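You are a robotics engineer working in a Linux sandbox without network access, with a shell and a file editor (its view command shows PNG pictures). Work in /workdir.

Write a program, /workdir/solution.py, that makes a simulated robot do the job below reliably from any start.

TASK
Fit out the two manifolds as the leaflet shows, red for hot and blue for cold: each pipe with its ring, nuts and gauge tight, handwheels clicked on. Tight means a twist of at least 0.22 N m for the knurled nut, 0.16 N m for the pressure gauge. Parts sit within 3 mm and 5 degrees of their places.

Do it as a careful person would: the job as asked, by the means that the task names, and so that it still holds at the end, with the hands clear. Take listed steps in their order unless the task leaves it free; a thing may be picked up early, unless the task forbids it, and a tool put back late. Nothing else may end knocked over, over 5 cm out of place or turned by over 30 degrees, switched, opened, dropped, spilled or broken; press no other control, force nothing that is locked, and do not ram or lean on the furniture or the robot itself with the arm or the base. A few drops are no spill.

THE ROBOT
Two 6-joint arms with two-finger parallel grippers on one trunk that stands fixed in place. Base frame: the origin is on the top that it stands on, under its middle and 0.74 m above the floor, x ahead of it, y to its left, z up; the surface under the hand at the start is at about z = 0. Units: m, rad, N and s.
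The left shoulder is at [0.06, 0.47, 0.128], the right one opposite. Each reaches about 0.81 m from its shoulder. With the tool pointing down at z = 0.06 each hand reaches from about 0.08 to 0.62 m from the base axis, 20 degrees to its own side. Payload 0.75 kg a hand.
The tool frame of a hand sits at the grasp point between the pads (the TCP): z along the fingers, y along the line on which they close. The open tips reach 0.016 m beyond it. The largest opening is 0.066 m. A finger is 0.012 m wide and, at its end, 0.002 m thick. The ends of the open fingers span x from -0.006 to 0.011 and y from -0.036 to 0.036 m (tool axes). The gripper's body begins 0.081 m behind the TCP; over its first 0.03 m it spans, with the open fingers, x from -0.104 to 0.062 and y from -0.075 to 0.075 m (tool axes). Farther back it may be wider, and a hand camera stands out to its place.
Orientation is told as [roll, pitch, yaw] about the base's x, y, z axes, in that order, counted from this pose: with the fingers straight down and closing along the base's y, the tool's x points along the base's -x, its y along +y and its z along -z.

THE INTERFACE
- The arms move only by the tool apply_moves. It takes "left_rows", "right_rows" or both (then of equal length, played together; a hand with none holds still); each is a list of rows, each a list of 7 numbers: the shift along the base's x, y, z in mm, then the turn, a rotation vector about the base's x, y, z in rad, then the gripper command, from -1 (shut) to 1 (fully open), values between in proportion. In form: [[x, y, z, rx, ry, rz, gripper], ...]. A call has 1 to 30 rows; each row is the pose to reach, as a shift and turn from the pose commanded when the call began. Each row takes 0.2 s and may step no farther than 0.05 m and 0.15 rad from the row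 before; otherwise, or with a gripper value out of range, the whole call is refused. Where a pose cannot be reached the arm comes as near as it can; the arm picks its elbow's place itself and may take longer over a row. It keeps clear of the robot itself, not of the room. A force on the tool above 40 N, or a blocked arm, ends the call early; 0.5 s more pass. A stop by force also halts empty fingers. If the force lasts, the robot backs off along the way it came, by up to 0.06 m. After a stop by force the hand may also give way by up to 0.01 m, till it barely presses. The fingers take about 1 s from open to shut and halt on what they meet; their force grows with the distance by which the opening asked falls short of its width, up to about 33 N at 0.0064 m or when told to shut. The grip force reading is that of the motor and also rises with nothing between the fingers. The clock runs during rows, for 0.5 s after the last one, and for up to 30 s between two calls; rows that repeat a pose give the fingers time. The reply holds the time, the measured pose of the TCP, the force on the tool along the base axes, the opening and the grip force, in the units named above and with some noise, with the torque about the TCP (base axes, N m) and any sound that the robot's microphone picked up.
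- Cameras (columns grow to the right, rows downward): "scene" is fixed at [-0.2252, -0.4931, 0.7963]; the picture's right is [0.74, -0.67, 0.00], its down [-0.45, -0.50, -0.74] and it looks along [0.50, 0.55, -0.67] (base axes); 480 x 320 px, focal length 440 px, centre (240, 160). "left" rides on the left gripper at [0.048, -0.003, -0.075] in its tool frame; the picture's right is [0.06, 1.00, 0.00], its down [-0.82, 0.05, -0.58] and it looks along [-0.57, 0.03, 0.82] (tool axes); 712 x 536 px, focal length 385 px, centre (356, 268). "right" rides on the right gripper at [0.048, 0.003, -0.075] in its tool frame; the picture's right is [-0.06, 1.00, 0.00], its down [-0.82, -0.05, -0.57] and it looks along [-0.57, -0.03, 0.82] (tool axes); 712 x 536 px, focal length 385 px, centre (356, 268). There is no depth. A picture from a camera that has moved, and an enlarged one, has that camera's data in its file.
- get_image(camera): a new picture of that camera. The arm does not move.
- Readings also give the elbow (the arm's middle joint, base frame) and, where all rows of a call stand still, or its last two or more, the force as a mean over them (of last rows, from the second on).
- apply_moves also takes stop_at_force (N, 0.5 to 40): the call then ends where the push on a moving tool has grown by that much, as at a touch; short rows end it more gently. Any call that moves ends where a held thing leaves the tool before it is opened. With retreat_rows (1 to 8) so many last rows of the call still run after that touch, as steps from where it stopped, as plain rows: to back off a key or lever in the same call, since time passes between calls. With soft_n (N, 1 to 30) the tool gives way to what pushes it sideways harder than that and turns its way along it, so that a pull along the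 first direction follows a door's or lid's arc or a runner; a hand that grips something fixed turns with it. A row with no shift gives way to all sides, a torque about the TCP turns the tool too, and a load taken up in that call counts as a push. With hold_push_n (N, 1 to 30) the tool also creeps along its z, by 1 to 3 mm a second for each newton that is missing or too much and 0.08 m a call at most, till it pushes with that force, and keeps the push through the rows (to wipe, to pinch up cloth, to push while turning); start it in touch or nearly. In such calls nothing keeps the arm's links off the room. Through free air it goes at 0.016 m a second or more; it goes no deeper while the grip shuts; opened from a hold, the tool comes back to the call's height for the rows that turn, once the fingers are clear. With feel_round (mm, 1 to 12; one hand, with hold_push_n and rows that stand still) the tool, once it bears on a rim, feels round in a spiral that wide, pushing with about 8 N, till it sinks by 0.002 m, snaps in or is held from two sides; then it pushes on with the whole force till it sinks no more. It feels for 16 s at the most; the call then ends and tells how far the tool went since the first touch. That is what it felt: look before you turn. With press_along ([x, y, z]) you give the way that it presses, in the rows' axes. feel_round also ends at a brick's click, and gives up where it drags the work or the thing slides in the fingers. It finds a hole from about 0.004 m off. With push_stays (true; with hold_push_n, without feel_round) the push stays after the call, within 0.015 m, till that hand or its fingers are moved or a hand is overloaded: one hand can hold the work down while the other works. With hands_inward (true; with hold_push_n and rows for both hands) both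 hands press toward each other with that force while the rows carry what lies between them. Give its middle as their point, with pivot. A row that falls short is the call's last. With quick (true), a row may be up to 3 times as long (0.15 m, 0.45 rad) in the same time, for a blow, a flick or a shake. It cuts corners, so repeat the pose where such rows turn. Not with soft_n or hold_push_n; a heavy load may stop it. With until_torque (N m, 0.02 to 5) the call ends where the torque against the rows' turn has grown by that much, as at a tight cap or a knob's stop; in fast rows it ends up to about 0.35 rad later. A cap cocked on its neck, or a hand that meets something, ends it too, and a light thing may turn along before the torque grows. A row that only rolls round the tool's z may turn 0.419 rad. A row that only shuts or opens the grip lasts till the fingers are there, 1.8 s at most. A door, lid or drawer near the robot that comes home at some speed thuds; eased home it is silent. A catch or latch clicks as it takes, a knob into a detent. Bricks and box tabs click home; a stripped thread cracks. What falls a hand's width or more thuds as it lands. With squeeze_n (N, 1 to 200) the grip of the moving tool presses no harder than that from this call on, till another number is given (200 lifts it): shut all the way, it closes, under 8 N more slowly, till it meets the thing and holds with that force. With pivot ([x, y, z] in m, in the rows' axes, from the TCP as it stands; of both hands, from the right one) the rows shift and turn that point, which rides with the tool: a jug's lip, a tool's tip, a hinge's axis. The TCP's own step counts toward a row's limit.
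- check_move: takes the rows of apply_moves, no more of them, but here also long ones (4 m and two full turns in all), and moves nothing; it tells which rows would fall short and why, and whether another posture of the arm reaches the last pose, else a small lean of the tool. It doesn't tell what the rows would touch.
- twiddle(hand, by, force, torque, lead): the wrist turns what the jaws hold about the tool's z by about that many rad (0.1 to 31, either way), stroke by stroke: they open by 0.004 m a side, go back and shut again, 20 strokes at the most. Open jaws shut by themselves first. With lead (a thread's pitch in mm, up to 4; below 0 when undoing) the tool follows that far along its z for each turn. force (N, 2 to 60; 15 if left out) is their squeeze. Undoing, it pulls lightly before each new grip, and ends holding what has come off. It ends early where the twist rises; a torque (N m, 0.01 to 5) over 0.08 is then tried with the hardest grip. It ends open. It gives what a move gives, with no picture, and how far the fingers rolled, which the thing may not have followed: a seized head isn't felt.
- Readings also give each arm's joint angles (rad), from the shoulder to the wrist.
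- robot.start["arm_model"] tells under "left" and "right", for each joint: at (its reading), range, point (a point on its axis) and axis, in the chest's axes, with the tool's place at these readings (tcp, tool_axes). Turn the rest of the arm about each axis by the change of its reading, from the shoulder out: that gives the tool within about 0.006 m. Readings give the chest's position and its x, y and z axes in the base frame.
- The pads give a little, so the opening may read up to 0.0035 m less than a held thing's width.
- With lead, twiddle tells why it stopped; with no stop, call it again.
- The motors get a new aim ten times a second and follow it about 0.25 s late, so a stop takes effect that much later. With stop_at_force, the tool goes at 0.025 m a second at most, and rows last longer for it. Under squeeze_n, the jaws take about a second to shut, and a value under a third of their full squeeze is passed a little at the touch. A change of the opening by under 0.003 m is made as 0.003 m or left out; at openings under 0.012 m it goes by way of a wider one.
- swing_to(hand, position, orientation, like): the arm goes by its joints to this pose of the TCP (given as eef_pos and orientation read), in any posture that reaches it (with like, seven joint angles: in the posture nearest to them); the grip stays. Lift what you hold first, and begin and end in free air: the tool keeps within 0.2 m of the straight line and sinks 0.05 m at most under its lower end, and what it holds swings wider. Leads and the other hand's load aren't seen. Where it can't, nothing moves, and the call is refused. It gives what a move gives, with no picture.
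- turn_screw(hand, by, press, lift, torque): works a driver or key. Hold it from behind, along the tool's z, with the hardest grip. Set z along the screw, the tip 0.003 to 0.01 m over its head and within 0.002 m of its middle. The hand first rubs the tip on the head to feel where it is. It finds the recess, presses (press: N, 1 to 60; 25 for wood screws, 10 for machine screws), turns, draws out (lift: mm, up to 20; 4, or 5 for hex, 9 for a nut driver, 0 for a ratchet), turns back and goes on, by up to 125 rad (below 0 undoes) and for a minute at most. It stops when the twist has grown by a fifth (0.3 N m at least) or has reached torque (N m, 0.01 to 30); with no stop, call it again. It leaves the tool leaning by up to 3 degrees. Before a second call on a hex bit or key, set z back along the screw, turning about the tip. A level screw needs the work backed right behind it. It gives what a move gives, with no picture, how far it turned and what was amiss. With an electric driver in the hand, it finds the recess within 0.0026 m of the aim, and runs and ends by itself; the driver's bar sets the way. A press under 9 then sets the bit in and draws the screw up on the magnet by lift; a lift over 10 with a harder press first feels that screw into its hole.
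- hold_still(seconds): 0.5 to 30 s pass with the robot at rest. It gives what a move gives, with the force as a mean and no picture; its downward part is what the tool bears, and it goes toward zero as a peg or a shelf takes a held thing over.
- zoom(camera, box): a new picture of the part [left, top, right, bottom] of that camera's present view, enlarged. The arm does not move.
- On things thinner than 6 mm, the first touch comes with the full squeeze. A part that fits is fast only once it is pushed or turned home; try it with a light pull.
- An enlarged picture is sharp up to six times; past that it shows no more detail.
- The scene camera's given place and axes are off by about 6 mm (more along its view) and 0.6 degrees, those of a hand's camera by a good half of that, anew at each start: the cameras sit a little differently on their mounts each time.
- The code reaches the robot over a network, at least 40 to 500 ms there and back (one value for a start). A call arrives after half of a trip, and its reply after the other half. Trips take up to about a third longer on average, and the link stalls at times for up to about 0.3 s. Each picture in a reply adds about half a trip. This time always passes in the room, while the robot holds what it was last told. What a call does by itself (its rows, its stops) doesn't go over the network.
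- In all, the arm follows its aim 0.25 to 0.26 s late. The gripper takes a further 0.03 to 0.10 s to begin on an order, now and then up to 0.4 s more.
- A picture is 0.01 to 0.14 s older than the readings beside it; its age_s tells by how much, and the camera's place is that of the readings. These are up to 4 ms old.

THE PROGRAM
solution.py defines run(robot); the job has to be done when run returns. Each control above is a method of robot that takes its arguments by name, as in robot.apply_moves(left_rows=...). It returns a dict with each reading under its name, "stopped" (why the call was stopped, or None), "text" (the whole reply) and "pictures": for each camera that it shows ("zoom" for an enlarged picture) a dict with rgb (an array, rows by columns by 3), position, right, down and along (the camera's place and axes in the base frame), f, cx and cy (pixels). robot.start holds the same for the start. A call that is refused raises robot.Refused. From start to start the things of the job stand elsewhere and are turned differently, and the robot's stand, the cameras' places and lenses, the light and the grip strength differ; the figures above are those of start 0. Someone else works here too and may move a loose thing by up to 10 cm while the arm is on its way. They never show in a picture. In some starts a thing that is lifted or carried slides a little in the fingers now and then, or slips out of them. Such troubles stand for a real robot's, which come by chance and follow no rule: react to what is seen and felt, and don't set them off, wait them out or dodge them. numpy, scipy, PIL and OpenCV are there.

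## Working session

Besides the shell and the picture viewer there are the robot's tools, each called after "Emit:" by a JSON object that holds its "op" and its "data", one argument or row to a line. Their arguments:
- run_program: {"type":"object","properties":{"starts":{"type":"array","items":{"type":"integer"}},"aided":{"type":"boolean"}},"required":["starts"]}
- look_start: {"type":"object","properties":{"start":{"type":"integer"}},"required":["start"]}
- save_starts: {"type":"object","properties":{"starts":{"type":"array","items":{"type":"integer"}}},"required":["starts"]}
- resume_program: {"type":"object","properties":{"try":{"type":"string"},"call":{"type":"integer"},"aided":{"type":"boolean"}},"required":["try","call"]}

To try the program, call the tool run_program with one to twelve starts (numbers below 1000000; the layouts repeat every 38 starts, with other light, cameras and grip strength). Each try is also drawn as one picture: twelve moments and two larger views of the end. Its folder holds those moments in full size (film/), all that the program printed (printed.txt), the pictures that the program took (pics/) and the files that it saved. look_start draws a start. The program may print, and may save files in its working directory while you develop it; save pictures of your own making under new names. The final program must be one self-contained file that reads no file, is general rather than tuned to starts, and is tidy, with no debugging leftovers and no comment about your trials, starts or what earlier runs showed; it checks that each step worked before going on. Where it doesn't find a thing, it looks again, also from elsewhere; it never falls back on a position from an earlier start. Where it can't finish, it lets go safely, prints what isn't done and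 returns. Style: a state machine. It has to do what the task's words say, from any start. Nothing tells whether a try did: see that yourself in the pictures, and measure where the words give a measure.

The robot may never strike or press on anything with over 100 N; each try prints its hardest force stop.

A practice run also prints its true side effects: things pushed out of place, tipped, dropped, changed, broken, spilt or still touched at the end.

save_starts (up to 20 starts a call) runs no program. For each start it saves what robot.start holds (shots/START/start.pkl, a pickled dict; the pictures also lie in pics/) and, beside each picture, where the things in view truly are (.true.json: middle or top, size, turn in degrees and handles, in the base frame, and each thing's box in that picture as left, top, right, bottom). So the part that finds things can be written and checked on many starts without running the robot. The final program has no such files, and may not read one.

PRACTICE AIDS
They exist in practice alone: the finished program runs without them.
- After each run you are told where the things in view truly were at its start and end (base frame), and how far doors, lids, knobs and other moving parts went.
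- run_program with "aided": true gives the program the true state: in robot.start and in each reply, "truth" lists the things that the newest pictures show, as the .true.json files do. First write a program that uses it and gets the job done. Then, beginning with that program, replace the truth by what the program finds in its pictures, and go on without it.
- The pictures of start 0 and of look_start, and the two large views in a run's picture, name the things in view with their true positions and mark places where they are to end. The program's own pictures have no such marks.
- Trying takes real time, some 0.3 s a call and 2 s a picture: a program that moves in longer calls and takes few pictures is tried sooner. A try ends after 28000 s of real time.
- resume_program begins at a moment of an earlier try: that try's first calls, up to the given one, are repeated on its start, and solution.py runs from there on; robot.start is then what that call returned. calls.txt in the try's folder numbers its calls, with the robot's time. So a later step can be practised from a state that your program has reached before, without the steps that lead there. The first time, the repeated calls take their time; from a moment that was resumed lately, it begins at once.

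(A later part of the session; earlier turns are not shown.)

Emit:
{"op": "run_program", "data": {
  "starts": [1,4,6,7,17,18,19,21,22,24,26,28],
  "aided": true
}}

```text
start 1: the program ran to its end; ended at 757 s after 401 calls; force stops 1, the hardest at 40 N; side effects: none; picture: runs/033_start1/film.png
truly, at the start (base frame, m): pipe stub middle [0.265, 0.315, 0.044], turned -90.0 degrees; copper ring middle [0.529, 0.41, 0.005], turned -7.0 degrees; pipe stub middle [0.385, 0.315, 0.044], turned -90.0 degrees; copper ring middle [0.128, 0.16, 0.005], turned 109.0 degrees; pipe stub middle [0.445, 0.315, 0.044], turned -90.0 degrees; copper ring middle [0.445, 0.019, 0.005], turned 33.0 degrees; pipe stub middle [0.325, 0.315, 0.044], turned -90.0 degrees; copper ring middle [0.189, 0.328, 0.005], turned 54.0 degrees; knurled nut middle [0.126, 0.087, 0.013], turned 71.0 degrees; knurled nut middle [0.19, 0.125, 0.013], turned -175.0 degrees; knurled nut middle [0.2, -0.233, 0.013], turned 98.0 degrees; knurled nut middle [0.376, -0.155, 0.013], turned -47.0 degrees; valve handwheel middle [0.468, -0.099, 0.01], turned -125.0 degrees; valve handwheel middle [0.184, -0.168, 0.01], turned -104.0 degrees; pressure gauge middle [0.504, -0.028, 0.019], turned 6.0 degrees; subpanel cover middle [0.403, -0.46, 0.016], turned -180.0 degrees
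truly, at the end (base frame, m): pipe stub middle [0.264, 0.316, 0.044], turned -90.0 degrees; pipe stub middle [0.54, 0.267, 0.008], turned 7.0 degrees; copper ring middle [0.141, 0.14, 0.005], turned 108.0 degrees; pipe stub middle [0.305, 0.269, 0.008], turned 73.0 degrees; copper ring middle [0.442, 0.027, 0.005], turned 46.0 degrees; pipe stub middle [0.326, 0.315, 0.044], turned -99.0 degrees; copper ring middle [0.149, 0.337, 0.005], turned 57.0 degrees; knurled nut middle [0.125, 0.088, 0.013], turned 71.0 degrees; knurled nut middle [0.19, 0.126, 0.013], turned -174.0 degrees; knurled nut middle [0.179, -0.2, 0.019], turned -46.0 degrees; knurled nut middle [0.269, 0.055, 0.082], turned -40.0 degrees; valve handwheel middle [0.081, -0.01, 0.01], turned 59.0 degrees; valve handwheel middle [0.183, -0.162, 0.01], turned -102.0 degrees; pressure gauge middle [0.511, 0.044, 0.019], turned -138.0 degrees; subpanel cover middle [0.403, -0.46, 0.016], turned -180.0 degrees; cable entry middle [0.225, -0.34, 0.017], turned -90.0 degrees
t 757.3 calls 401 left 0 undone 0 39:aim:thing left the tool (forced)|53:aim:thing left the tool (forced)|71:aim:thing left the tool (forced)|96:aim:thing left the tool (forced)|110:aim:thing left the tool (forced)|126:aim:thing left the tool (forced)|140:aim:thing left the tool (forced)|155:aim:thing left the tool (forced)|169:aim:thing left the tool (forced)|183:aim:thing left the tool (forced)|197:aim:thing left the tool (forced)|202:aim:the pipe does not show|206:aim:the pipe does not show|210:aim:the pipe does not show|212:

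start 4: the program ran to its end; ended at 465 s after 251 calls; force stops 0; side effects: none; picture: runs/033_start4/film.png
truly, at the start (base frame, m): pipe stub middle [0.265, 0.365, 0.044], turned -90.0 degrees; copper ring middle [0.562, 0.378, 0.005], turned -57.0 degrees; pipe stub middle [0.385, 0.365, 0.044], turned -90.0 degrees; copper ring middle [0.468, 0.264, 0.005], turned 153.0 degrees; pipe stub middle [0.445, 0.365, 0.044], turned -90.0 degrees; copper ring middle [0.229, 0.458, 0.005], turned 93.0 degrees; pipe stub middle [0.325, 0.365, 0.044], turned -90.0 degrees; copper ring middle [0.053, 0.193, 0.005], turned -73.0 degrees; knurled nut middle [0.456, 0.09, 0.013], turned -138.0 degrees; knurled nut middle [0.199, -0.164, 0.013], turned -19.0 degrees; knurled nut middle [0.455, -0.014, 0.013], turned 141.0 degrees; knurled nut middle [0.26, -0.062, 0.013], turned 145.0 degrees; valve handwheel middle [0.484, 0.161, 0.01], turned 138.0 degrees; valve handwheel middle [0.327, -0.109, 0.01], turned -12.0 degrees; pressure gauge middle [0.168, -0.092, 0.019], turned -123.0 degrees; subpanel cover middle [0.403, -0.41, 0.016], turned -180.0 degrees
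truly, at the end (base frame, m): pipe stub middle [0.265, 0.364, 0.044], turned -102.0 degrees; copper ring middle [0.542, 0.369, 0.005], turned -62.0 degrees; pipe stub middle [0.384, 0.364, 0.044], turned -90.0 degrees; pipe stub middle [0.445, 0.364, 0.044], turned -89.0 degrees; pipe stub middle [0.325, 0.365, 0.044], turned -95.0 degrees; copper ring middle [0.054, 0.192, 0.005], turned -74.0 degrees; knurled nut middle [0.427, 0.069, 0.013], turned -116.0 degrees; knurled nut middle [0.199, -0.164, 0.013], turned -20.0 degrees; knurled nut middle [0.452, -0.01, 0.013], turned 141.0 degrees; knurled nut middle [0.252, -0.057, 0.013], turned 150.0 degrees; valve handwheel middle [0.485, 0.162, 0.01], turned 138.0 degrees; valve handwheel middle [0.328, -0.107, 0.01], turned -12.0 degrees; pressure gauge middle [0.168, -0.092, 0.019], turned -121.0 degrees; subpanel cover middle [0.403, -0.41, 0.016], turned -180.0 degrees; neutral bar middle [0.225, -0.465, 0.012], turned 0.0 degrees; cable entry middle [0.225, -0.36, 0.017], turned -90.0 degrees
t 465.4 calls 251 left 0 undone 0 38:aim:thing left the tool (forced)|52:aim:thing left the tool (forced)|66:aim:thing left the tool (forced)|80:aim:thing left the tool (forced)|94:aim:thing left the tool (forced)|110:aim:thing left the tool (forced)|124:aim:thing left the tool (forced)|138:aim:thing left the tool (forced)|153:aim:thing left the tool (forced)|169:aim:thing left the tool (forced)|185:aim:thing left the tool (forced)|200:aim:thing left the tool (forced)|214:aim:thing left the tool (forced)|229:aim:thing left the t

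start 6: the program ran to its end; ended at 651 s after 293 calls; force stops 0; side effects: none; picture: runs/033_start6/film.png
truly, at the start (base frame, m): pipe stub middle [0.265, 0.365, 0.044], turned -90.0 degrees; pipe stub middle [0.385, 0.365, 0.044], turned -90.0 degrees; pipe stub middle [0.445, 0.365, 0.044], turned -90.0 degrees; copper ring middle [0.471, 0.473, 0.005], turned -94.0 degrees; pipe stub middle [0.325, 0.365, 0.044], turned -90.0 degrees; knurled nut middle [0.154, -0.236, 0.013], turned -163.0 degrees; knurled nut middle [0.308, -0.127, 0.013], turned -141.0 degrees; knurled nut middle [0.2, -0.009, 0.013], turned 23.0 degrees; knurled nut middle [0.47, -0.224, 0.013], turned 109.0 degrees; valve handwheel middle [0.166, -0.152, 0.01], turned 111.0 degrees; valve handwheel middle [0.475, -0.027, 0.01], turned 159.0 degrees; pressure gauge middle [0.465, 0.07, 0.019], turned -92.0 degrees; subpanel cover middle [0.403, -0.41, 0.016], turned -180.0 degrees; cable entry middle [0.225, -0.29, 0.017], turned -90.0 degrees; breaker schedule card middle [0.622, -0.355, 0.059], turned -90.0 degrees
truly, at the end (base frame, m): pipe stub middle [0.31, 0.25, 0.037], turned 112.0 degrees; copper ring middle [0.302, 0.344, 0.029], turned 13.0 degrees; pipe stub middle [0.532, 0.149, 0.008], turned -167.0 degrees; copper ring middle [0.349, 0.42, 0.005], turned -82.0 degrees; pipe stub middle [0.445, 0.366, 0.044], turned -75.0 degrees; copper ring middle [0.471, 0.473, 0.005], turned -94.0 degrees; pipe stub middle [0.324, 0.366, 0.044], turned -75.0 degrees; copper ring middle [0.503, 0.246, 0.005], turned 5.0 degrees; knurled nut middle [0.098, 0.07, 0.013], turned -76.0 degrees; knurled nut middle [0.423, -0.044, 0.013], turned -16.0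 degrees; knurled nut middle [0.203, -0.015, 0.013], turned 26.0 degrees; knurled nut middle [0.461, -0.279, 0.017], turned -146.0 degrees; valve handwheel middle [0.45, 0.022, 0.01], turned -32.0 degrees; valve handwheel middle [0.494, -0.022, 0.01], turned -165.0 degrees; pressure gauge middle [0.502, 0.117, 0.021], turned 31.0 degrees; subpanel cover middle [0.403, -0.41, 0.016], turned -180.0 degrees
t 650.5 calls 293 left 0 undone 0 48:aim:thing left the tool (forced)|71:aim:thing left the tool (forced)|96:aim:thing left the tool (forced)|110:aim:thing left the tool (forced)|125:aim:thing left the tool (forced)|139:aim:thing left the tool (forced)|159:aim:thing left the tool (forced)|173:aim:thing left the tool (forced)|187:aim:thing left the tool (forced)|203:aim:thing left the tool (forced)|216:carry>set_down|218:set_down:thing left the tool (forced)|233:carry>set_down|235:set_down:thing left the tool (forced)|251:aim:thi

start 7: the program ran to its end; ended at 589 s after 294 calls; force stops 0; side effects: none; picture: runs/033_start7/film.png
truly, at the start (base frame, m): pipe stub middle [0.265, 0.415, 0.044], turned -90.0 degrees; copper ring middle [0.338, 0.549, 0.005], turned 46.0 degrees; pipe stub middle [0.385, 0.415, 0.044], turned -90.0 degrees; copper ring middle [0.444, 0.619, 0.005], turned 18.0 degrees; pipe stub middle [0.445, 0.415, 0.044], turned -90.0 degrees; copper ring middle [0.435, 0.372, 0.005], turned -93.0 degrees; pipe stub middle [0.325, 0.415, 0.044], turned -90.0 degrees; copper ring middle [0.479, 0.097, 0.005], turned -115.0 degrees; knurled nut middle [0.185, -0.038, 0.013], turned 69.0 degrees; knurled nut middle [0.243, -0.172, 0.013], turned 142.0 degrees; knurled nut middle [0.144, 0.175, 0.013], turned 94.0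 degrees; knurled nut middle [0.521, -0.175, 0.013], turned 175.0 degrees; valve handwheel middle [0.358, -0.19, 0.01], turned -4.0 degrees; valve handwheel middle [0.363, -0.07, 0.01], turned 88.0 degrees; pressure gauge middle [0.377, 0.017, 0.019], turned -57.0 degrees; neutral bar middle [0.225, -0.415, 0.012], turned 0.0 degrees
truly, at the end (base frame, m): copper ring middle [0.402, 0.485, 0.005], turned 34.0 degrees; pipe stub middle [0.354, 0.401, 0.032], turned -62.0 degrees; copper ring middle [0.444, 0.618, 0.005], turned 20.0 degrees; copper ring middle [0.471, 0.278, 0.005], turned 113.0 degrees; copper ring middle [0.479, 0.097, 0.005], turned -115.0 degrees; knurled nut middle [0.185, -0.038, 0.013], turned 69.0 degrees; knurled nut middle [0.243, -0.173, 0.013], turned 142.0 degrees; knurled nut middle [0.144, 0.174, 0.013], turned 95.0 degrees; knurled nut middle [0.519, -0.176, 0.013], turned 175.0 degrees; valve handwheel middle [0.281, -0.124, 0.01], turned 10.0 degrees; valve handwheel middle [0.308, 0.086, 0.022], turned 100.0 degrees; pressure gauge middle [0.376, 0.018, 0.019], turned -57.0 degrees; neutral bar middle [0.225, -0.415, 0.012], turned 0.0 degrees; subpanel cover middle [0.403, -0.36, 0.016], turned -180.0 degrees; cable entry middle [0.225, -0.31, 0.017], turned -90.0 degrees; cable entry middle [0.225, -0.24, 0.017], turned -90.0 degrees
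t 589.1 calls 294 left 0 undone 0 38:aim:thing left the tool (forced)|58:aim:thing left the tool (forced)|72:aim:thing left the tool (forced)|94:aim:thing left the tool (forced)|108:aim:thing left the tool (forced)|122:aim:thing left the tool (forced)|137:aim:thing left the tool (forced)|151:aim:thing left the tool (forced)|172:aim:thing left the tool (forced)|186:aim:thing left the tool (forced)|200:aim:thing left the tool (forced)|213:carry>set_down|215:set_down:thing left the tool (forced)|226:approach>search|243:aim:thing le

start 17: the program ran to its end; ended at 1979 s after 1302 calls; force stops 1, the hardest at 40 N; side effects: none; picture: runs/033_start17/film.png
truly, at the start (base frame, m): pipe stub middle [0.265, 0.365, 0.044], turned -90.0 degrees; copper ring middle [0.496, 0.235, 0.005], turned -150.0 degrees; pipe stub middle [0.385, 0.365, 0.044], turned -90.0 degrees; pipe stub middle [0.445, 0.365, 0.044], turned -90.0 degrees; copper ring middle [0.51, 0.305, 0.005], turned -138.0 degrees; pipe stub middle [0.325, 0.365, 0.044], turned -90.0 degrees; knurled nut middle [0.426, -0.182, 0.013], turned -2.0 degrees; knurled nut middle [0.485, 0.115, 0.013], turned -173.0 degrees; knurled nut middle [0.144, 0.231, 0.013], turned 28.0 degrees; knurled nut middle [0.167, -0.013, 0.013], turned -95.0 degrees; valve handwheel middle [0.353, -0.205, 0.01], turned 163.0 degrees; valve handwheel middle [0.484, 0.052, 0.01], turned 117.0 degrees; pressure gauge middle [0.174, -0.114, 0.019], turned -94.0 degrees; neutral bar middle [0.225, -0.465, 0.012], turned 0.0 degrees; cable entry middle [0.225, -0.36, 0.017], turned -90.0 degrees; subpanel cover middle [0.403, -0.41, 0.016], turned -180.0 degrees
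truly, at the end (base frame, m): pipe stub middle [0.486, 0.233, 0.008], turned 16.0 degrees; pipe stub middle [0.361, 0.105, 0.1], turned -89.0 degrees; pipe stub middle [0.269, 0.105, 0.1], turned -119.0 degrees; pipe stub middle [0.269, 0.17, 0.1], turned -119.0 degrees; knurled nut middle [0.269, 0.17, 0.082], turned 140.0 degrees; knurled nut middle [0.445, 0.2, 0.013], turned -172.0 degrees; knurled nut middle [0.361, 0.105, 0.088], turned -28.0 degrees; knurled nut middle [0.269, 0.105, 0.082], turned -80.0 degrees; valve handwheel middle [0.361, 0.24, 0.09], turned -110.0 degrees; valve handwheel middle [0.269, 0.24, 0.09], turned 85.0 degrees; pressure gauge middle [0.269, 0.025, 0.087], turned -13.0 degrees; subpanel cover middle [0.403, -0.41, 0.016], turned -180.0 degrees; neutral bar middle [0.225, -0.465, 0.012], turned 0.0 degrees; cable entry middle [0.225, -0.36, 0.017], turned -90.0 degrees; cable entry middle [0.225, -0.29, 0.017], turned -90.0 degrees; breaker schedule card middle [0.622, -0.355, 0.059], turned -90.0 degrees
Not done: red pipe on the hot manifold
Not done: ring on the hot manifold
Not done: nut on the hot manifold
Not done: nut on the hot manifold
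t 1979.4 calls 1302 left 0 undone 4 52:insert:the part did not go in|74:insert:the part did not go in|78:aim>carry|117:insert:the part did not go in|121:aim>carry|143:check>search|160:aim>carry|162:aim>carry|181:check>search|194:grasp:: the force on the tool passed its limit a|199:approach>search|218:choose>search|222:choose>search|226:choose>search|230:choose>search|234:choose>search|238:choose>search|242:choose>search|267:insert:the part did not go in|271:aim>carry|335:insert:the part did not go in|339:aim>carry|342:aim:the pipe

start 18: the program ran to its end; ended at 1038 s after 593 calls; force stops 0; side effects: none; picture: runs/033_start18/film.png
truly, at the start (base frame, m): pipe stub middle [0.265, 0.365, 0.044], turned -90.0 degrees; copper ring middle [0.285, 0.561, 0.005], turned -132.0 degrees; pipe stub middle [0.385, 0.365, 0.044], turned -90.0 degrees; copper ring middle [0.084, 0.319, 0.005], turned 11.0 degrees; pipe stub middle [0.445, 0.365, 0.044], turned -90.0 degrees; copper ring middle [0.489, 0.312, 0.005], turned -128.0 degrees; pipe stub middle [0.325, 0.365, 0.044], turned -90.0 degrees; copper ring middle [0.35, 0.449, 0.005], turned -76.0 degrees; knurled nut middle [0.122, 0.041, 0.013], turned -78.0 degrees; knurled nut middle [0.497, -0.215, 0.013], turned -143.0 degrees; knurled nut middle [0.476, 0.218, 0.013], turned -117.0 degrees; knurled nut middle [0.099, -0.047, 0.013], turned -176.0 degrees; valve handwheel middle [0.223, -0.044, 0.01], turned 68.0 degrees; valve handwheel middle [0.185, 0.171, 0.01], turned -26.0 degrees; pressure gauge middle [0.292, -0.219, 0.019], turned 126.0 degrees; subpanel cover middle [0.403, -0.41, 0.016], turned -180.0 degrees
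truly, at the end (base frame, m): pipe stub middle [0.361, 0.105, 0.1], turned -105.0 degrees; pipe stub middle [0.361, 0.17, 0.1], turned -132.0 degrees; pipe stub middle [0.269, 0.105, 0.1], turned -135.0 degrees; pipe stub middle [0.269, 0.17, 0.1], turned -135.0 degrees; knurled nut middle [0.361, 0.17, 0.082], turned -167.0 degrees; knurled nut middle [0.269, 0.17, 0.082], turned -165.0 degrees; knurled nut middle [0.361, 0.105, 0.082], turned -33.0 degrees; knurled nut middle [0.269, 0.105, 0.082], turned 57.0 degrees; valve handwheel middle [0.361, 0.24, 0.09], turned -51.0 degrees; valve handwheel middle [0.269, 0.24, 0.09], turned -173.0 degrees; pressure gauge middle [0.269, 0.025, 0.087], turned -179.0 degrees; subpanel cover middle [0.403, -0.41, 0.016], turned -180.0 degrees; cable entry middle [0.225, -0.29, 0.017], turned -90.0 degrees; breaker schedule card middle [0.622, -0.355, 0.059], turned -90.0 degrees; leaflet middle [0.654, -0.68, 0.133], turned -90.0 degrees; leaflet middle [0.643, 0.2, 0.133], turned -90.0 degrees
t 1038.0 calls 593 left 0 undone 0 259:approach>search|396:carry>set_down|511:aim>carry

start 19: the program ran to its end; ended at 1210 s after 652 calls; force stops 0; side effects: none; picture: runs/033_start19/film.png
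truly, at the start (base frame, m): pipe stub middle [0.265, 0.315, 0.044], turned -90.0 degrees; copper ring middle [0.124, 0.323, 0.005], turned 81.0 degrees; pipe stub middle [0.385, 0.315, 0.044], turned -90.0 degrees; copper ring middle [0.194, 0.294, 0.005], turned 40.0 degrees; pipe stub middle [0.445, 0.315, 0.044], turned -90.0 degrees; copper ring middle [0.471, 0.182, 0.005], turned -133.0 degrees; pipe stub middle [0.325, 0.315, 0.044], turned -90.0 degrees; copper ring middle [0.433, 0.39, 0.005], turned -107.0 degrees; knurled nut middle [0.177, -0.006, 0.013], turned 109.0 degrees; knurled nut middle [0.292, -0.134, 0.013], turned 9.0 degrees; knurled nut middle [0.496, -0.001, 0.013], turned -160.0 degrees; knurled nut middle [0.403, -0.096, 0.013], turned 168.0 degrees; valve handwheel middle [0.31, -0.207, 0.01], turned 72.0 degrees; valve handwheel middle [0.542, -0.234, 0.01], turned 23.0 degrees; pressure gauge middle [0.199, -0.13, 0.019], turned -105.0 degrees; subpanel cover middle [0.403, -0.46, 0.016], turned -180.0 degrees
truly, at the end (base frame, m): pipe stub middle [0.361, 0.055, 0.1], turned -135.0 degrees; pipe stub middle [0.361, 0.12, 0.1], turned -134.0 degrees; pipe stub middle [0.269, 0.12, 0.1], turned -135.0 degrees; pipe stub middle [0.269, 0.056, 0.1], turned -120.0 degrees; knurled nut middle [0.361, 0.055, 0.082], turned 163.0 degrees; knurled nut middle [0.269, 0.12, 0.082], turned -102.0 degrees; knurled nut middle [0.361, 0.12, 0.082], turned 113.0 degrees; knurled nut middle [0.269, 0.055, 0.082], turned 147.0 degrees; valve handwheel middle [0.361, 0.19, 0.09], turned 81.0 degrees; valve handwheel middle [0.269, 0.19, 0.09], turned 52.0 degrees; pressure gauge middle [0.269, -0.025, 0.087], turned -36.0 degrees; subpanel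 cover middle [0.403, -0.46, 0.016], turned -180.0 degrees; cable entry middle [0.225, -0.34, 0.017], turned -90.0 degrees; breaker schedule card middle [0.622, -0.405, 0.059], turned -90.0 degrees
t 1209.7 calls 652 left 0 undone 0 342:carry>set_down|426:carry>set_down|503:carry>set_down|546:carry>set_down

start 21: the program ran to its end; ended at 1267 s after 641 calls; force stops 0; side effects: none; picture: runs/033_start21/film.png
truly, at the start (base frame, m): pipe stub middle [0.265, 0.315, 0.044], turned -90.0 degrees; copper ring middle [0.575, 0.381, 0.005], turned -144.0 degrees; pipe stub middle [0.385, 0.315, 0.044], turned -90.0 degrees; copper ring middle [0.233, 0.373, 0.005], turned 6.0 degrees; pipe stub middle [0.445, 0.315, 0.044], turned -90.0 degrees; copper ring middle [0.446, 0.18, 0.005], turned -61.0 degrees; pipe stub middle [0.325, 0.315, 0.044], turned -90.0 degrees; copper ring middle [0.454, 0.037, 0.005], turned 105.0 degrees; knurled nut middle [0.29, -0.306, 0.013], turned -22.0 degrees; knurled nut middle [0.163, -0.011, 0.013], turned -103.0 degrees; knurled nut middle [0.151, 0.209, 0.013], turned 17.0 degrees; knurled nut middle [0.555, -0.243, 0.013], turned -137.0 degrees; valve handwheel middle [0.209, -0.248, 0.01], turned 148.0 degrees; valve handwheel middle [0.234, -0.141, 0.01], turned 151.0 degrees; pressure gauge middle [0.382, -0.196, 0.019], turned -63.0 degrees; subpanel cover middle [0.403, -0.46, 0.016], turned -180.0 degrees
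truly, at the end (base frame, m): pipe stub middle [0.361, 0.055, 0.1], turned -134.0 degrees; pipe stub middle [0.361, 0.12, 0.1], turned -120.0 degrees; pipe stub middle [0.269, 0.12, 0.1], turned -135.0 degrees; pipe stub middle [0.269, 0.056, 0.1], turned -120.0 degrees; knurled nut middle [0.269, 0.055, 0.082], turned 12.0 degrees; knurled nut middle [0.361, 0.12, 0.082], turned -113.0 degrees; knurled nut middle [0.361, 0.055, 0.082], turned -79.0 degrees; knurled nut middle [0.269, 0.12, 0.082], turned -10.0 degrees; valve handwheel middle [0.361, 0.19, 0.09], turned -158.0 degrees; valve handwheel middle [0.269, 0.19, 0.09], turned 136.0 degrees; pressure gauge middle [0.269, -0.025, 0.087], turned -40.0 degrees; subpanel cover middle [0.403, -0.46, 0.016], turned -180.0 degrees; cable entry middle [0.225, -0.41, 0.017], turned -90.0 degrees; neutral bar middle [0.225, -0.515, 0.012], turned 0.0 degrees; cable entry middle [0.225, -0.34, 0.017], turned -90.0 degrees; breaker schedule card middle [0.622, -0.405, 0.059], turned -90.0 degrees
t 1267.0 calls 641 left 0 undone 0 267:approach>search|340:carry>set_down|430:carry>set_down|514:carry>set_down|572:carry>set_down

start 22: the program ran to its end; ended at 994 s after 586 calls; force stops 0; side effects: none; picture: runs/033_start22/film.png
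truly, at the start (base frame, m): pipe stub middle [0.265, 0.315, 0.044], turned -90.0 degrees; copper ring middle [0.145, 0.227, 0.005], turned -46.0 degrees; pipe stub middle [0.385, 0.315, 0.044], turned -90.0 degrees; copper ring middle [0.381, 0.387, 0.005], turned 163.0 degrees; pipe stub middle [0.445, 0.315, 0.044], turned -90.0 degrees; copper ring middle [0.45, 0.185, 0.005], turned 163.0 degrees; pipe stub middle [0.325, 0.315, 0.044], turned -90.0 degrees; knurled nut middle [0.069, -0.21, 0.013], turned 30.0 degrees; knurled nut middle [0.177, 0.002, 0.013], turned 11.0 degrees; knurled nut middle [0.493, -0.038, 0.013], turned 33.0 degrees; knurled nut middle [0.232, -0.17, 0.013], turned 166.0 degrees; valve handwheel middle [0.358, -0.299, 0.01], turned 159.0 degrees; valve handwheel middle [0.461, 0.07, 0.01], turned 102.0 degrees; pressure gauge middle [0.497, 0.168, 0.019], turned -135.0 degrees; subpanel cover middle [0.403, -0.46, 0.016], turned -180.0 degrees; cable entry middle [0.225, -0.34, 0.017], turned -90.0 degrees
truly, at the end (base frame, m): pipe stub middle [0.361, 0.055, 0.1], turned -121.0 degrees; pipe stub middle [0.361, 0.119, 0.1], turned -120.0 degrees; pipe stub middle [0.269, 0.055, 0.1], turned -137.0 degrees; pipe stub middle [0.269, 0.12, 0.1], turned -120.0 degrees; knurled nut middle [0.269, 0.12, 0.082], turned -6.0 degrees; knurled nut middle [0.361, 0.055, 0.082], turned 126.0 degrees; knurled nut middle [0.269, 0.055, 0.082], turned 69.0 degrees; knurled nut middle [0.361, 0.12, 0.082], turned 82.0 degrees; valve handwheel middle [0.361, 0.19, 0.09], turned -171.0 degrees; valve handwheel middle [0.269, 0.19, 0.09], turned 38.0 degrees; pressure gauge middle [0.269, -0.025, 0.087], turned 147.0 degrees; subpanel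 cover middle [0.403, -0.46, 0.016], turned -180.0 degrees; cable entry middle [0.225, -0.41, 0.017], turned -90.0 degrees; cable entry middle [0.225, -0.34, 0.017], turned -90.0 degrees; breaker schedule card middle [0.622, -0.405, 0.059], turned -90.0 degrees
t 993.5 calls 586 left 0 undone 0 458:carry>set_down|501:aim>carry

start 24: the program ran to its end; ended at 1067 s after 663 calls; force stops 0; side effects: none; picture: runs/033_start24/film.png
truly, at the start (base frame, m): pipe stub middle [0.265, 0.315, 0.044], turned -90.0 degrees; copper ring middle [0.189, 0.379, 0.005], turned 32.0 degrees; pipe stub middle [0.385, 0.315, 0.044], turned -90.0 degrees; copper ring middle [0.488, 0.361, 0.005], turned -118.0 degrees; pipe stub middle [0.445, 0.315, 0.044], turned -90.0 degrees; copper ring middle [0.307, 0.496, 0.005], turned 139.0 degrees; pipe stub middle [0.325, 0.315, 0.044], turned -90.0 degrees; copper ring middle [0.093, 0.186, 0.005], turned 165.0 degrees; knurled nut middle [0.463, 0.103, 0.013], turned 176.0 degrees; knurled nut middle [0.467, 0.005, 0.013], turned 30.0 degrees; knurled nut middle [0.435, -0.228, 0.013], turned 14.0 degrees; knurled nut middle [0.13, -0.048, 0.013], turned 136.0 degrees; valve handwheel middle [0.379, -0.151, 0.01], turned 95.0 degrees; valve handwheel middle [0.497, 0.208, 0.01], turned -121.0 degrees; pressure gauge middle [0.497, -0.076, 0.019], turned 165.0 degrees; cable entry middle [0.225, -0.41, 0.017], turned -90.0 degrees
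truly, at the end (base frame, m): pipe stub middle [0.361, 0.055, 0.1], turned -120.0 degrees; pipe stub middle [0.361, 0.12, 0.1], turned -141.0 degrees; pipe stub middle [0.269, 0.055, 0.1], turned -133.0 degrees; pipe stub middle [0.27, 0.12, 0.1], turned -120.0 degrees; knurled nut middle [0.361, 0.12, 0.082], turned 38.0 degrees; knurled nut middle [0.269, 0.055, 0.082], turned 118.0 degrees; knurled nut middle [0.269, 0.12, 0.082], turned 155.0 degrees; knurled nut middle [0.361, 0.055, 0.082], turned 157.0 degrees; valve handwheel middle [0.361, 0.19, 0.09], turned 110.0 degrees; valve handwheel middle [0.269, 0.19, 0.09], turned -91.0 degrees; pressure gauge middle [0.269, -0.025, 0.087], turned -123.0 degrees; subpanel cover middle [0.403, -0.46, 0.016], turned -180.0 degrees; cable entry middle [0.225, -0.41, 0.017], turned -90.0 degrees; neutral bar middle [0.225, -0.515, 0.012], turned 0.0 degrees; cable entry middle [0.225, -0.34, 0.017], turned -90.0 degrees; breaker schedule card middle [0.622, -0.405, 0.059], turned -90.0 degrees
t 1066.5 calls 663 left 0 undone 0 444:carry>set_down|458:aim:: the held thing left the tool; the comman

start 26: the program ran to its end; ended at 1197 s after 670 calls; force stops 0; side effects: none; picture: runs/033_start26/film.png
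truly, at the start (base frame, m): pipe stub middle [0.265, 0.315, 0.044], turned -90.0 degrees; copper ring middle [0.48, 0.003, 0.005], turned -70.0 degrees; pipe stub middle [0.385, 0.315, 0.044], turned -90.0 degrees; copper ring middle [0.159, 0.056, 0.005], turned -132.0 degrees; pipe stub middle [0.445, 0.315, 0.044], turned -90.0 degrees; copper ring middle [0.447, 0.199, 0.005], turned -57.0 degrees; pipe stub middle [0.325, 0.315, 0.044], turned -90.0 degrees; copper ring middle [0.493, 0.43, 0.005], turned 9.0 degrees; knurled nut middle [0.479, -0.092, 0.013], turned -74.0 degrees; knurled nut middle [0.378, -0.155, 0.013], turned -154.0 degrees; knurled nut middle [0.175, -0.086, 0.013], turned 136.0 degrees; knurled nut middle [0.374, -0.254, 0.013], turned 88.0 degrees; valve handwheel middle [0.44, 0.072, 0.01], turned -179.0 degrees; valve handwheel middle [0.04, -0.123, 0.01], turned -150.0 degrees; pressure gauge middle [0.535, -0.181, 0.019], turned 82.0 degrees; cable entry middle [0.225, -0.41, 0.017], turned -90.0 degrees
truly, at the end (base frame, m): pipe stub middle [0.361, 0.12, 0.1], turned -136.0 degrees; pipe stub middle [0.361, 0.055, 0.1], turned -123.0 degrees; pipe stub middle [0.269, 0.055, 0.1], turned -136.0 degrees; pipe stub middle [0.269, 0.12, 0.1], turned -119.0 degrees; knurled nut middle [0.269, 0.12, 0.082], turned -84.0 degrees; knurled nut middle [0.361, 0.12, 0.082], turned 78.0 degrees; knurled nut middle [0.361, 0.055, 0.082], turned -118.0 degrees; knurled nut middle [0.269, 0.055, 0.082], turned 126.0 degrees; valve handwheel middle [0.361, 0.19, 0.09], turned 121.0 degrees; valve handwheel middle [0.269, 0.19, 0.09], turned -53.0 degrees; pressure gauge middle [0.269, -0.025, 0.087], turned -166.0 degrees; cable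 entry middle [0.225, -0.41, 0.017], turned -90.0 degrees; subpanel cover middle [0.403, -0.46, 0.016], turned -180.0 degrees; cable entry middle [0.225, -0.34, 0.017], turned -90.0 degrees; breaker schedule card middle [0.622, -0.405, 0.059], turned -90.0 degrees
t 1196.6 calls 670 left 0 undone 0 366:carry>set_down|545:carry>set_down|589:carry>set_down

start 28: the program ran to its end; ended at 1077 s after 615 calls; force stops 0; side effects: none; picture: runs/033_start28/film.png
truly, at the start (base frame, m): pipe stub middle [0.265, 0.365, 0.044], turned -90.0 degrees; copper ring middle [0.5, 0.155, 0.005], turned -23.0 degrees; pipe stub middle [0.385, 0.365, 0.044], turned -90.0 degrees; copper ring middle [0.453, 0.283, 0.005], turned 14.0 degrees; pipe stub middle [0.445, 0.365, 0.044], turned -90.0 degrees; copper ring middle [0.232, 0.448, 0.005], turned -164.0 degrees; pipe stub middle [0.325, 0.365, 0.044], turned -90.0 degrees; copper ring middle [0.322, 0.532, 0.005], turned -5.0 degrees; knurled nut middle [0.154, 0.186, 0.013], turned -116.0 degrees; knurled nut middle [0.101, -0.118, 0.013], turned -164.0 degrees; knurled nut middle [0.297, -0.11, 0.013], turned -85.0 degrees; knurled nut middle [0.31, -0.213, 0.013], turned -2.0 degrees; valve handwheel middle [0.406, -0.121, 0.01], turned 112.0 degrees; valve handwheel middle [0.072, 0.101, 0.01], turned 24.0 degrees; pressure gauge middle [0.51, -0.204, 0.019], turned 24.0 degrees; subpanel cover middle [0.403, -0.41, 0.016], turned -180.0 degrees
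truly, at the end (base frame, m): pipe stub middle [0.361, 0.105, 0.1], turned -107.0 degrees; pipe stub middle [0.361, 0.17, 0.1], turned -134.0 degrees; pipe stub middle [0.269, 0.17, 0.1], turned -137.0 degrees; pipe stub middle [0.269, 0.105, 0.1], turned -135.0 degrees; knurled nut middle [0.361, 0.105, 0.082], turned 41.0 degrees; knurled nut middle [0.361, 0.17, 0.082], turned -112.0 degrees; knurled nut middle [0.269, 0.105, 0.082], turned -78.0 degrees; knurled nut middle [0.269, 0.17, 0.082], turned 66.0 degrees; valve handwheel middle [0.361, 0.24, 0.09], turned 97.0 degrees; valve handwheel middle [0.269, 0.24, 0.09], turned 24.0 degrees; pressure gauge middle [0.269, 0.025, 0.087], turned 109.0 degrees; subpanel cover middle [0.403, -0.41, 0.016], turned -180.0 degrees; cable entry middle [0.225, -0.29, 0.017], turned -90.0 degrees; breaker schedule card middle [0.622, -0.355, 0.059], turned -90.0 degrees; leaflet middle [0.648, 0.223, 0.133], turned -91.0 degrees; leaflet middle [0.654, -0.68, 0.133], turned -90.0 degrees
t 1076.7 calls 615 left 0 undone 0 413:carry>set_down|548:carry>set_down
```

```bash
cd /workdir; head -120 runs/033_start17/trace.txt | cut -c1-170
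```

```text
0 t0 WAKE l 
2 t2 FIND_PLATE l 
5 t6 SURVEY l 
26 t49 SEARCH r 
   found red pipe [394.3 362.9 44.0] lean 0.0 s 0.72
   found red pipe [273.9 363.0 44.0] lean 0.0 s 0.63
   found blue pipe [454.1 361.8 44.0] lean 0.0 s 0.80
   found blue pipe [334.6 363.5 44.0] lean 0.0 s 0.73
   found ring [505.8 232.2 4.5] lean 0.0 s 0.88
   found ring [198.1 331.0 4.5] lean 0.0 s 0.85
   found ring [519.4 302.0 4.5] lean 0.0 s 0.82
   found ring [509.7 168.7 4.5] lean 0.0 s 0.79
   found nut [174.2 -15.2 12.5] lean 0.0 s 0.92
   found nut [432.5 -186.6 12.5] lean 0.0 s 0.89
   found nut [152.0 229.6 12.5] lean 0.0 s 0.89
   found nut [493.9 112.3 12.5] lean 0.0 s 0.74
   found red handwheel [359.4 -209.0 9.5] lean 0.0 s 0.98
   found blue handwheel [491.0 48.3 9.5] lean 0.0 s 0.92
   found gauge [182.6 -114.7 19.0] lean 0.0 s 0.76
31 t60 CHOOSE l red pipe on the hot manifold
   left [394.3 362.9 44.0] tilt 0.00 q [-0.3 0.1 2.0 0.0 1.0 -0.0] crowd 0.1
31 t60 APPROACH l 
   examine 33 red pipe s 0.86 moved [-6.5 0.4 -0.3] T-me [6.5 -0.8 0.3] tilt 0
33 t69 GRASP l 
   miss [0.9 -0.8 1.2] w 0.0142 hold [2.4 0.0 23.9]
36 t74 CARRY l 
36 t74 AIM l 
   hold 38 share 0.80 shift [-0.4 -1.0 0.1] turn 0.6 T-me [5.3 -2.9 0.6] tilt 1
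   entry [0.0 0.0 0.0] slack [-0.8 0.3 0.0] tilt 0.01 q5 -0.2
38 t78 INSERT l 
   !! HALT 52 the part did not go in
54 t96 CARRY l 
54 t96 AIM l 
   hold 56 share 0.98 shift [1.6 -0.3 -1.4] turn 3.5 T-me [0.7 -0.6 -0.9] tilt 4
   entry [0.0 0.0 0.0] slack [-3.1 1.6 -0.0] tilt 0.06 q5 0.4
56 t99 INSERT l 
   !! HALT 74 the part did not go in
76 t122 CARRY l 
76 t122 AIM l 
   hold 78 share 0.69 shift [4.5 -0.2 -0.1] turn 12.9 T-me [0.5 0.4 1.3] tilt 15
78 t125 CARRY l 
78 t125 AIM l 
   hold 80 share 0.97 shift [-0.6 0.1 -1.4] turn 1.5 T-me [0.6 0.5 -0.9] tilt 2
   entry [0.0 0.0 0.0] slack [-1.0 -0.1 -0.7] tilt 0.31 q5 -0.8
80 t129 INSERT l 
   foot [1.2 -1.6 2.6] F 15.9
89 t139 RELEASE l 
91 t140 CHECK l 
   examine 93 red pipe s 0.95 moved [-0.2 -0.4 0.2] T-me [0.2 0.1 -0.2] tilt 0
93 t143 DONE l 
93 t143 CHOOSE l red pipe on the hot manifold
   left [273.9 363.0 44.0] tilt 0.00 q [-0.5 -0.2 2.4 -0.0 1.0 0.1] crowd 0.1
93 t143 APPROACH l 
   examine 95 red pipe s 0.75 moved [0.0 -0.1 -0.5] T-me [-0.7 0.3 0.5] tilt 0
95 t147 GRASP l 
   miss [-0.8 -0.3 -1.1] w 0.0145 hold [4.6 0.0 26.0]
99 t152 CARRY l 
99 t152 AIM l 
   hold 101 share 0.92 shift [-1.8 -1.3 1.1] turn 0.5 T-me [0.1 0.1 -0.7] tilt 1
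   entry [0.0 0.0 0.0] slack [-0.8 -0.0 0.0] tilt 0.02 q5 0.2
101 t156 INSERT l 
   !! HALT 117 the part did not go in
119 t176 CARRY l 
119 t176 AIM l 
   hold 121 share 0.89 shift [3.6 0.1 -1.0] turn 9.8 T-me [-0.3 -0.5 -1.0] tilt 10
121 t178 CARRY l 
121 t178 AIM l 
   hold 123 share 0.89 shift [0.0 -0.0 0.1] turn 0.2 T-me [-0.3 0.1 -0.2] tilt 1
   entry [0.0 0.0 0.0] slack [-0.7 0.6 -0.2] tilt 0.19 q5 0.8
123 t182 INSERT l 
   foot [2.2 5.3 -0.1] F 9.3
137 t198 RELEASE l 
139 t200 CHECK l 
   examine 141 red pipe s 0.09 moved [3.0 2.3 0.1] T-me [-3.4 -67.0 -0.1] tilt 0
   nosight 143 314 0.92
   examine 143 red pipe s 0.02 moved [-1.2 0.7 0.4] T-me [0.8 -65.4 -0.4] tilt 0
143 t207 SEARCH l 
   found red pipe [480.8 219.6 8.0] lean 1.6 s 0.64
147 t213 CHOOSE l red pipe on the hot manifold
   left [480.8 219.6 8.0] tilt 0.57 q [-0.8 0.8 1.1 0.5 1.5 -2.2] crowd 14.7
147 t213 APPROACH l 
   examine 150 red pipe s 0.70 moved [9.2 -15.8 -1.0] T-me [-9.4 14.8 1.0] tilt 90
150 t224 CHOOSE l red pipe on the hot manifold
   left [490.0 203.8 7.0] tilt 0.62 q [-0.8 0.9 0.9 0.5 1.7 -2.2] crowd 12.6
150 t224 APPROACH l 
   examine 152 red pipe s 0.67 moved [-3.3 -8.7 0.1] T-me [-6.1 23.5 0.9] tilt 90
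152 t228 CHOOSE l red pipe on the hot manifold
   left [486.8 195.1 7.1] tilt 0.68 q [-0.8 1.0 0.9 0.6 1.7 -2.2] crowd 13.5
152 t228 APPROACH l 
   examine 154 red pipe s 0.48 moved [-2.1 -5.1 0.1] T-me [-4.1 28.6 0.8] tilt 90
154 t232 GRASP l 
   miss [-0.4 -0.7 -0.5] w 0.0149 hold [-6.1 0.0 21.2]
157 t237 CARRY l 
157 t237 AIM l 
   nosight 160 59 0.34
   hold 160 share 0.65 shift [4.0 0.0 -0.5] turn 29.5 T-me [-4.7 9.4 -29.6] tilt 12
160 t244 CARRY l 
160 t244 AIM l 
   hold 162 share 0.15 shift [1.6 0.2 0.5] turn 10.1 T-me [14.1 7.6 -22.2] tilt 20
162 t250 CARRY l 
162 t250 AIM l 
   nosight 164 50 0.49
   hold 164 share 0.00 shift [-0.7 0.5 1.0] turn 1.0 T-me [17.5 6.0 -18.2] tilt 29
   entry [0.0 0.0 0.0] slack [0.2 0.2 0.4] tilt 0.29 q5 -0.8
164 t257 INSERT l 
   foot [1.1 0.4 -0.8] F 7.5
175 t273 RELEASE l 
177 t275 CHECK l 
   examine 179 red pipe s 0.12 moved [-4.6 0.1 -1.1] T-me [4.4 -65.4 1.1] tilt 0
   examine 181 red pipe s 0.16 moved [1.1 1.6 -0.6] T-me [-1.2 -66.6 0.6] tilt 0
181 t283 SEARCH l 
185 t289 SEARCH l 
   found red pipe [490.7 232.9 8.0] lean 1.6 s 0.69
189 t295 CHOOSE l red pipe on the hot manifold
   left [490.7 232.9 8.0] tilt 0.57 q [-0.3 0.4 1.8 -0.8 0.7 1.6] crowd 17.0
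189 t295 APPROACH l 
   examine 191 red pipe s 0.69 moved [-2.8 9.3 -1.0] T-me [4.1 -9.6 1.0] tilt 90
191 t301 CHOOSE l red pipe on the hot manifold
   left [487.9 242.2 7.0] tilt 0.68 q [-0.2 0.4 1.9 -1.0 0.7 1.8] crowd 15.0
191 t301 APPROACH l 
```

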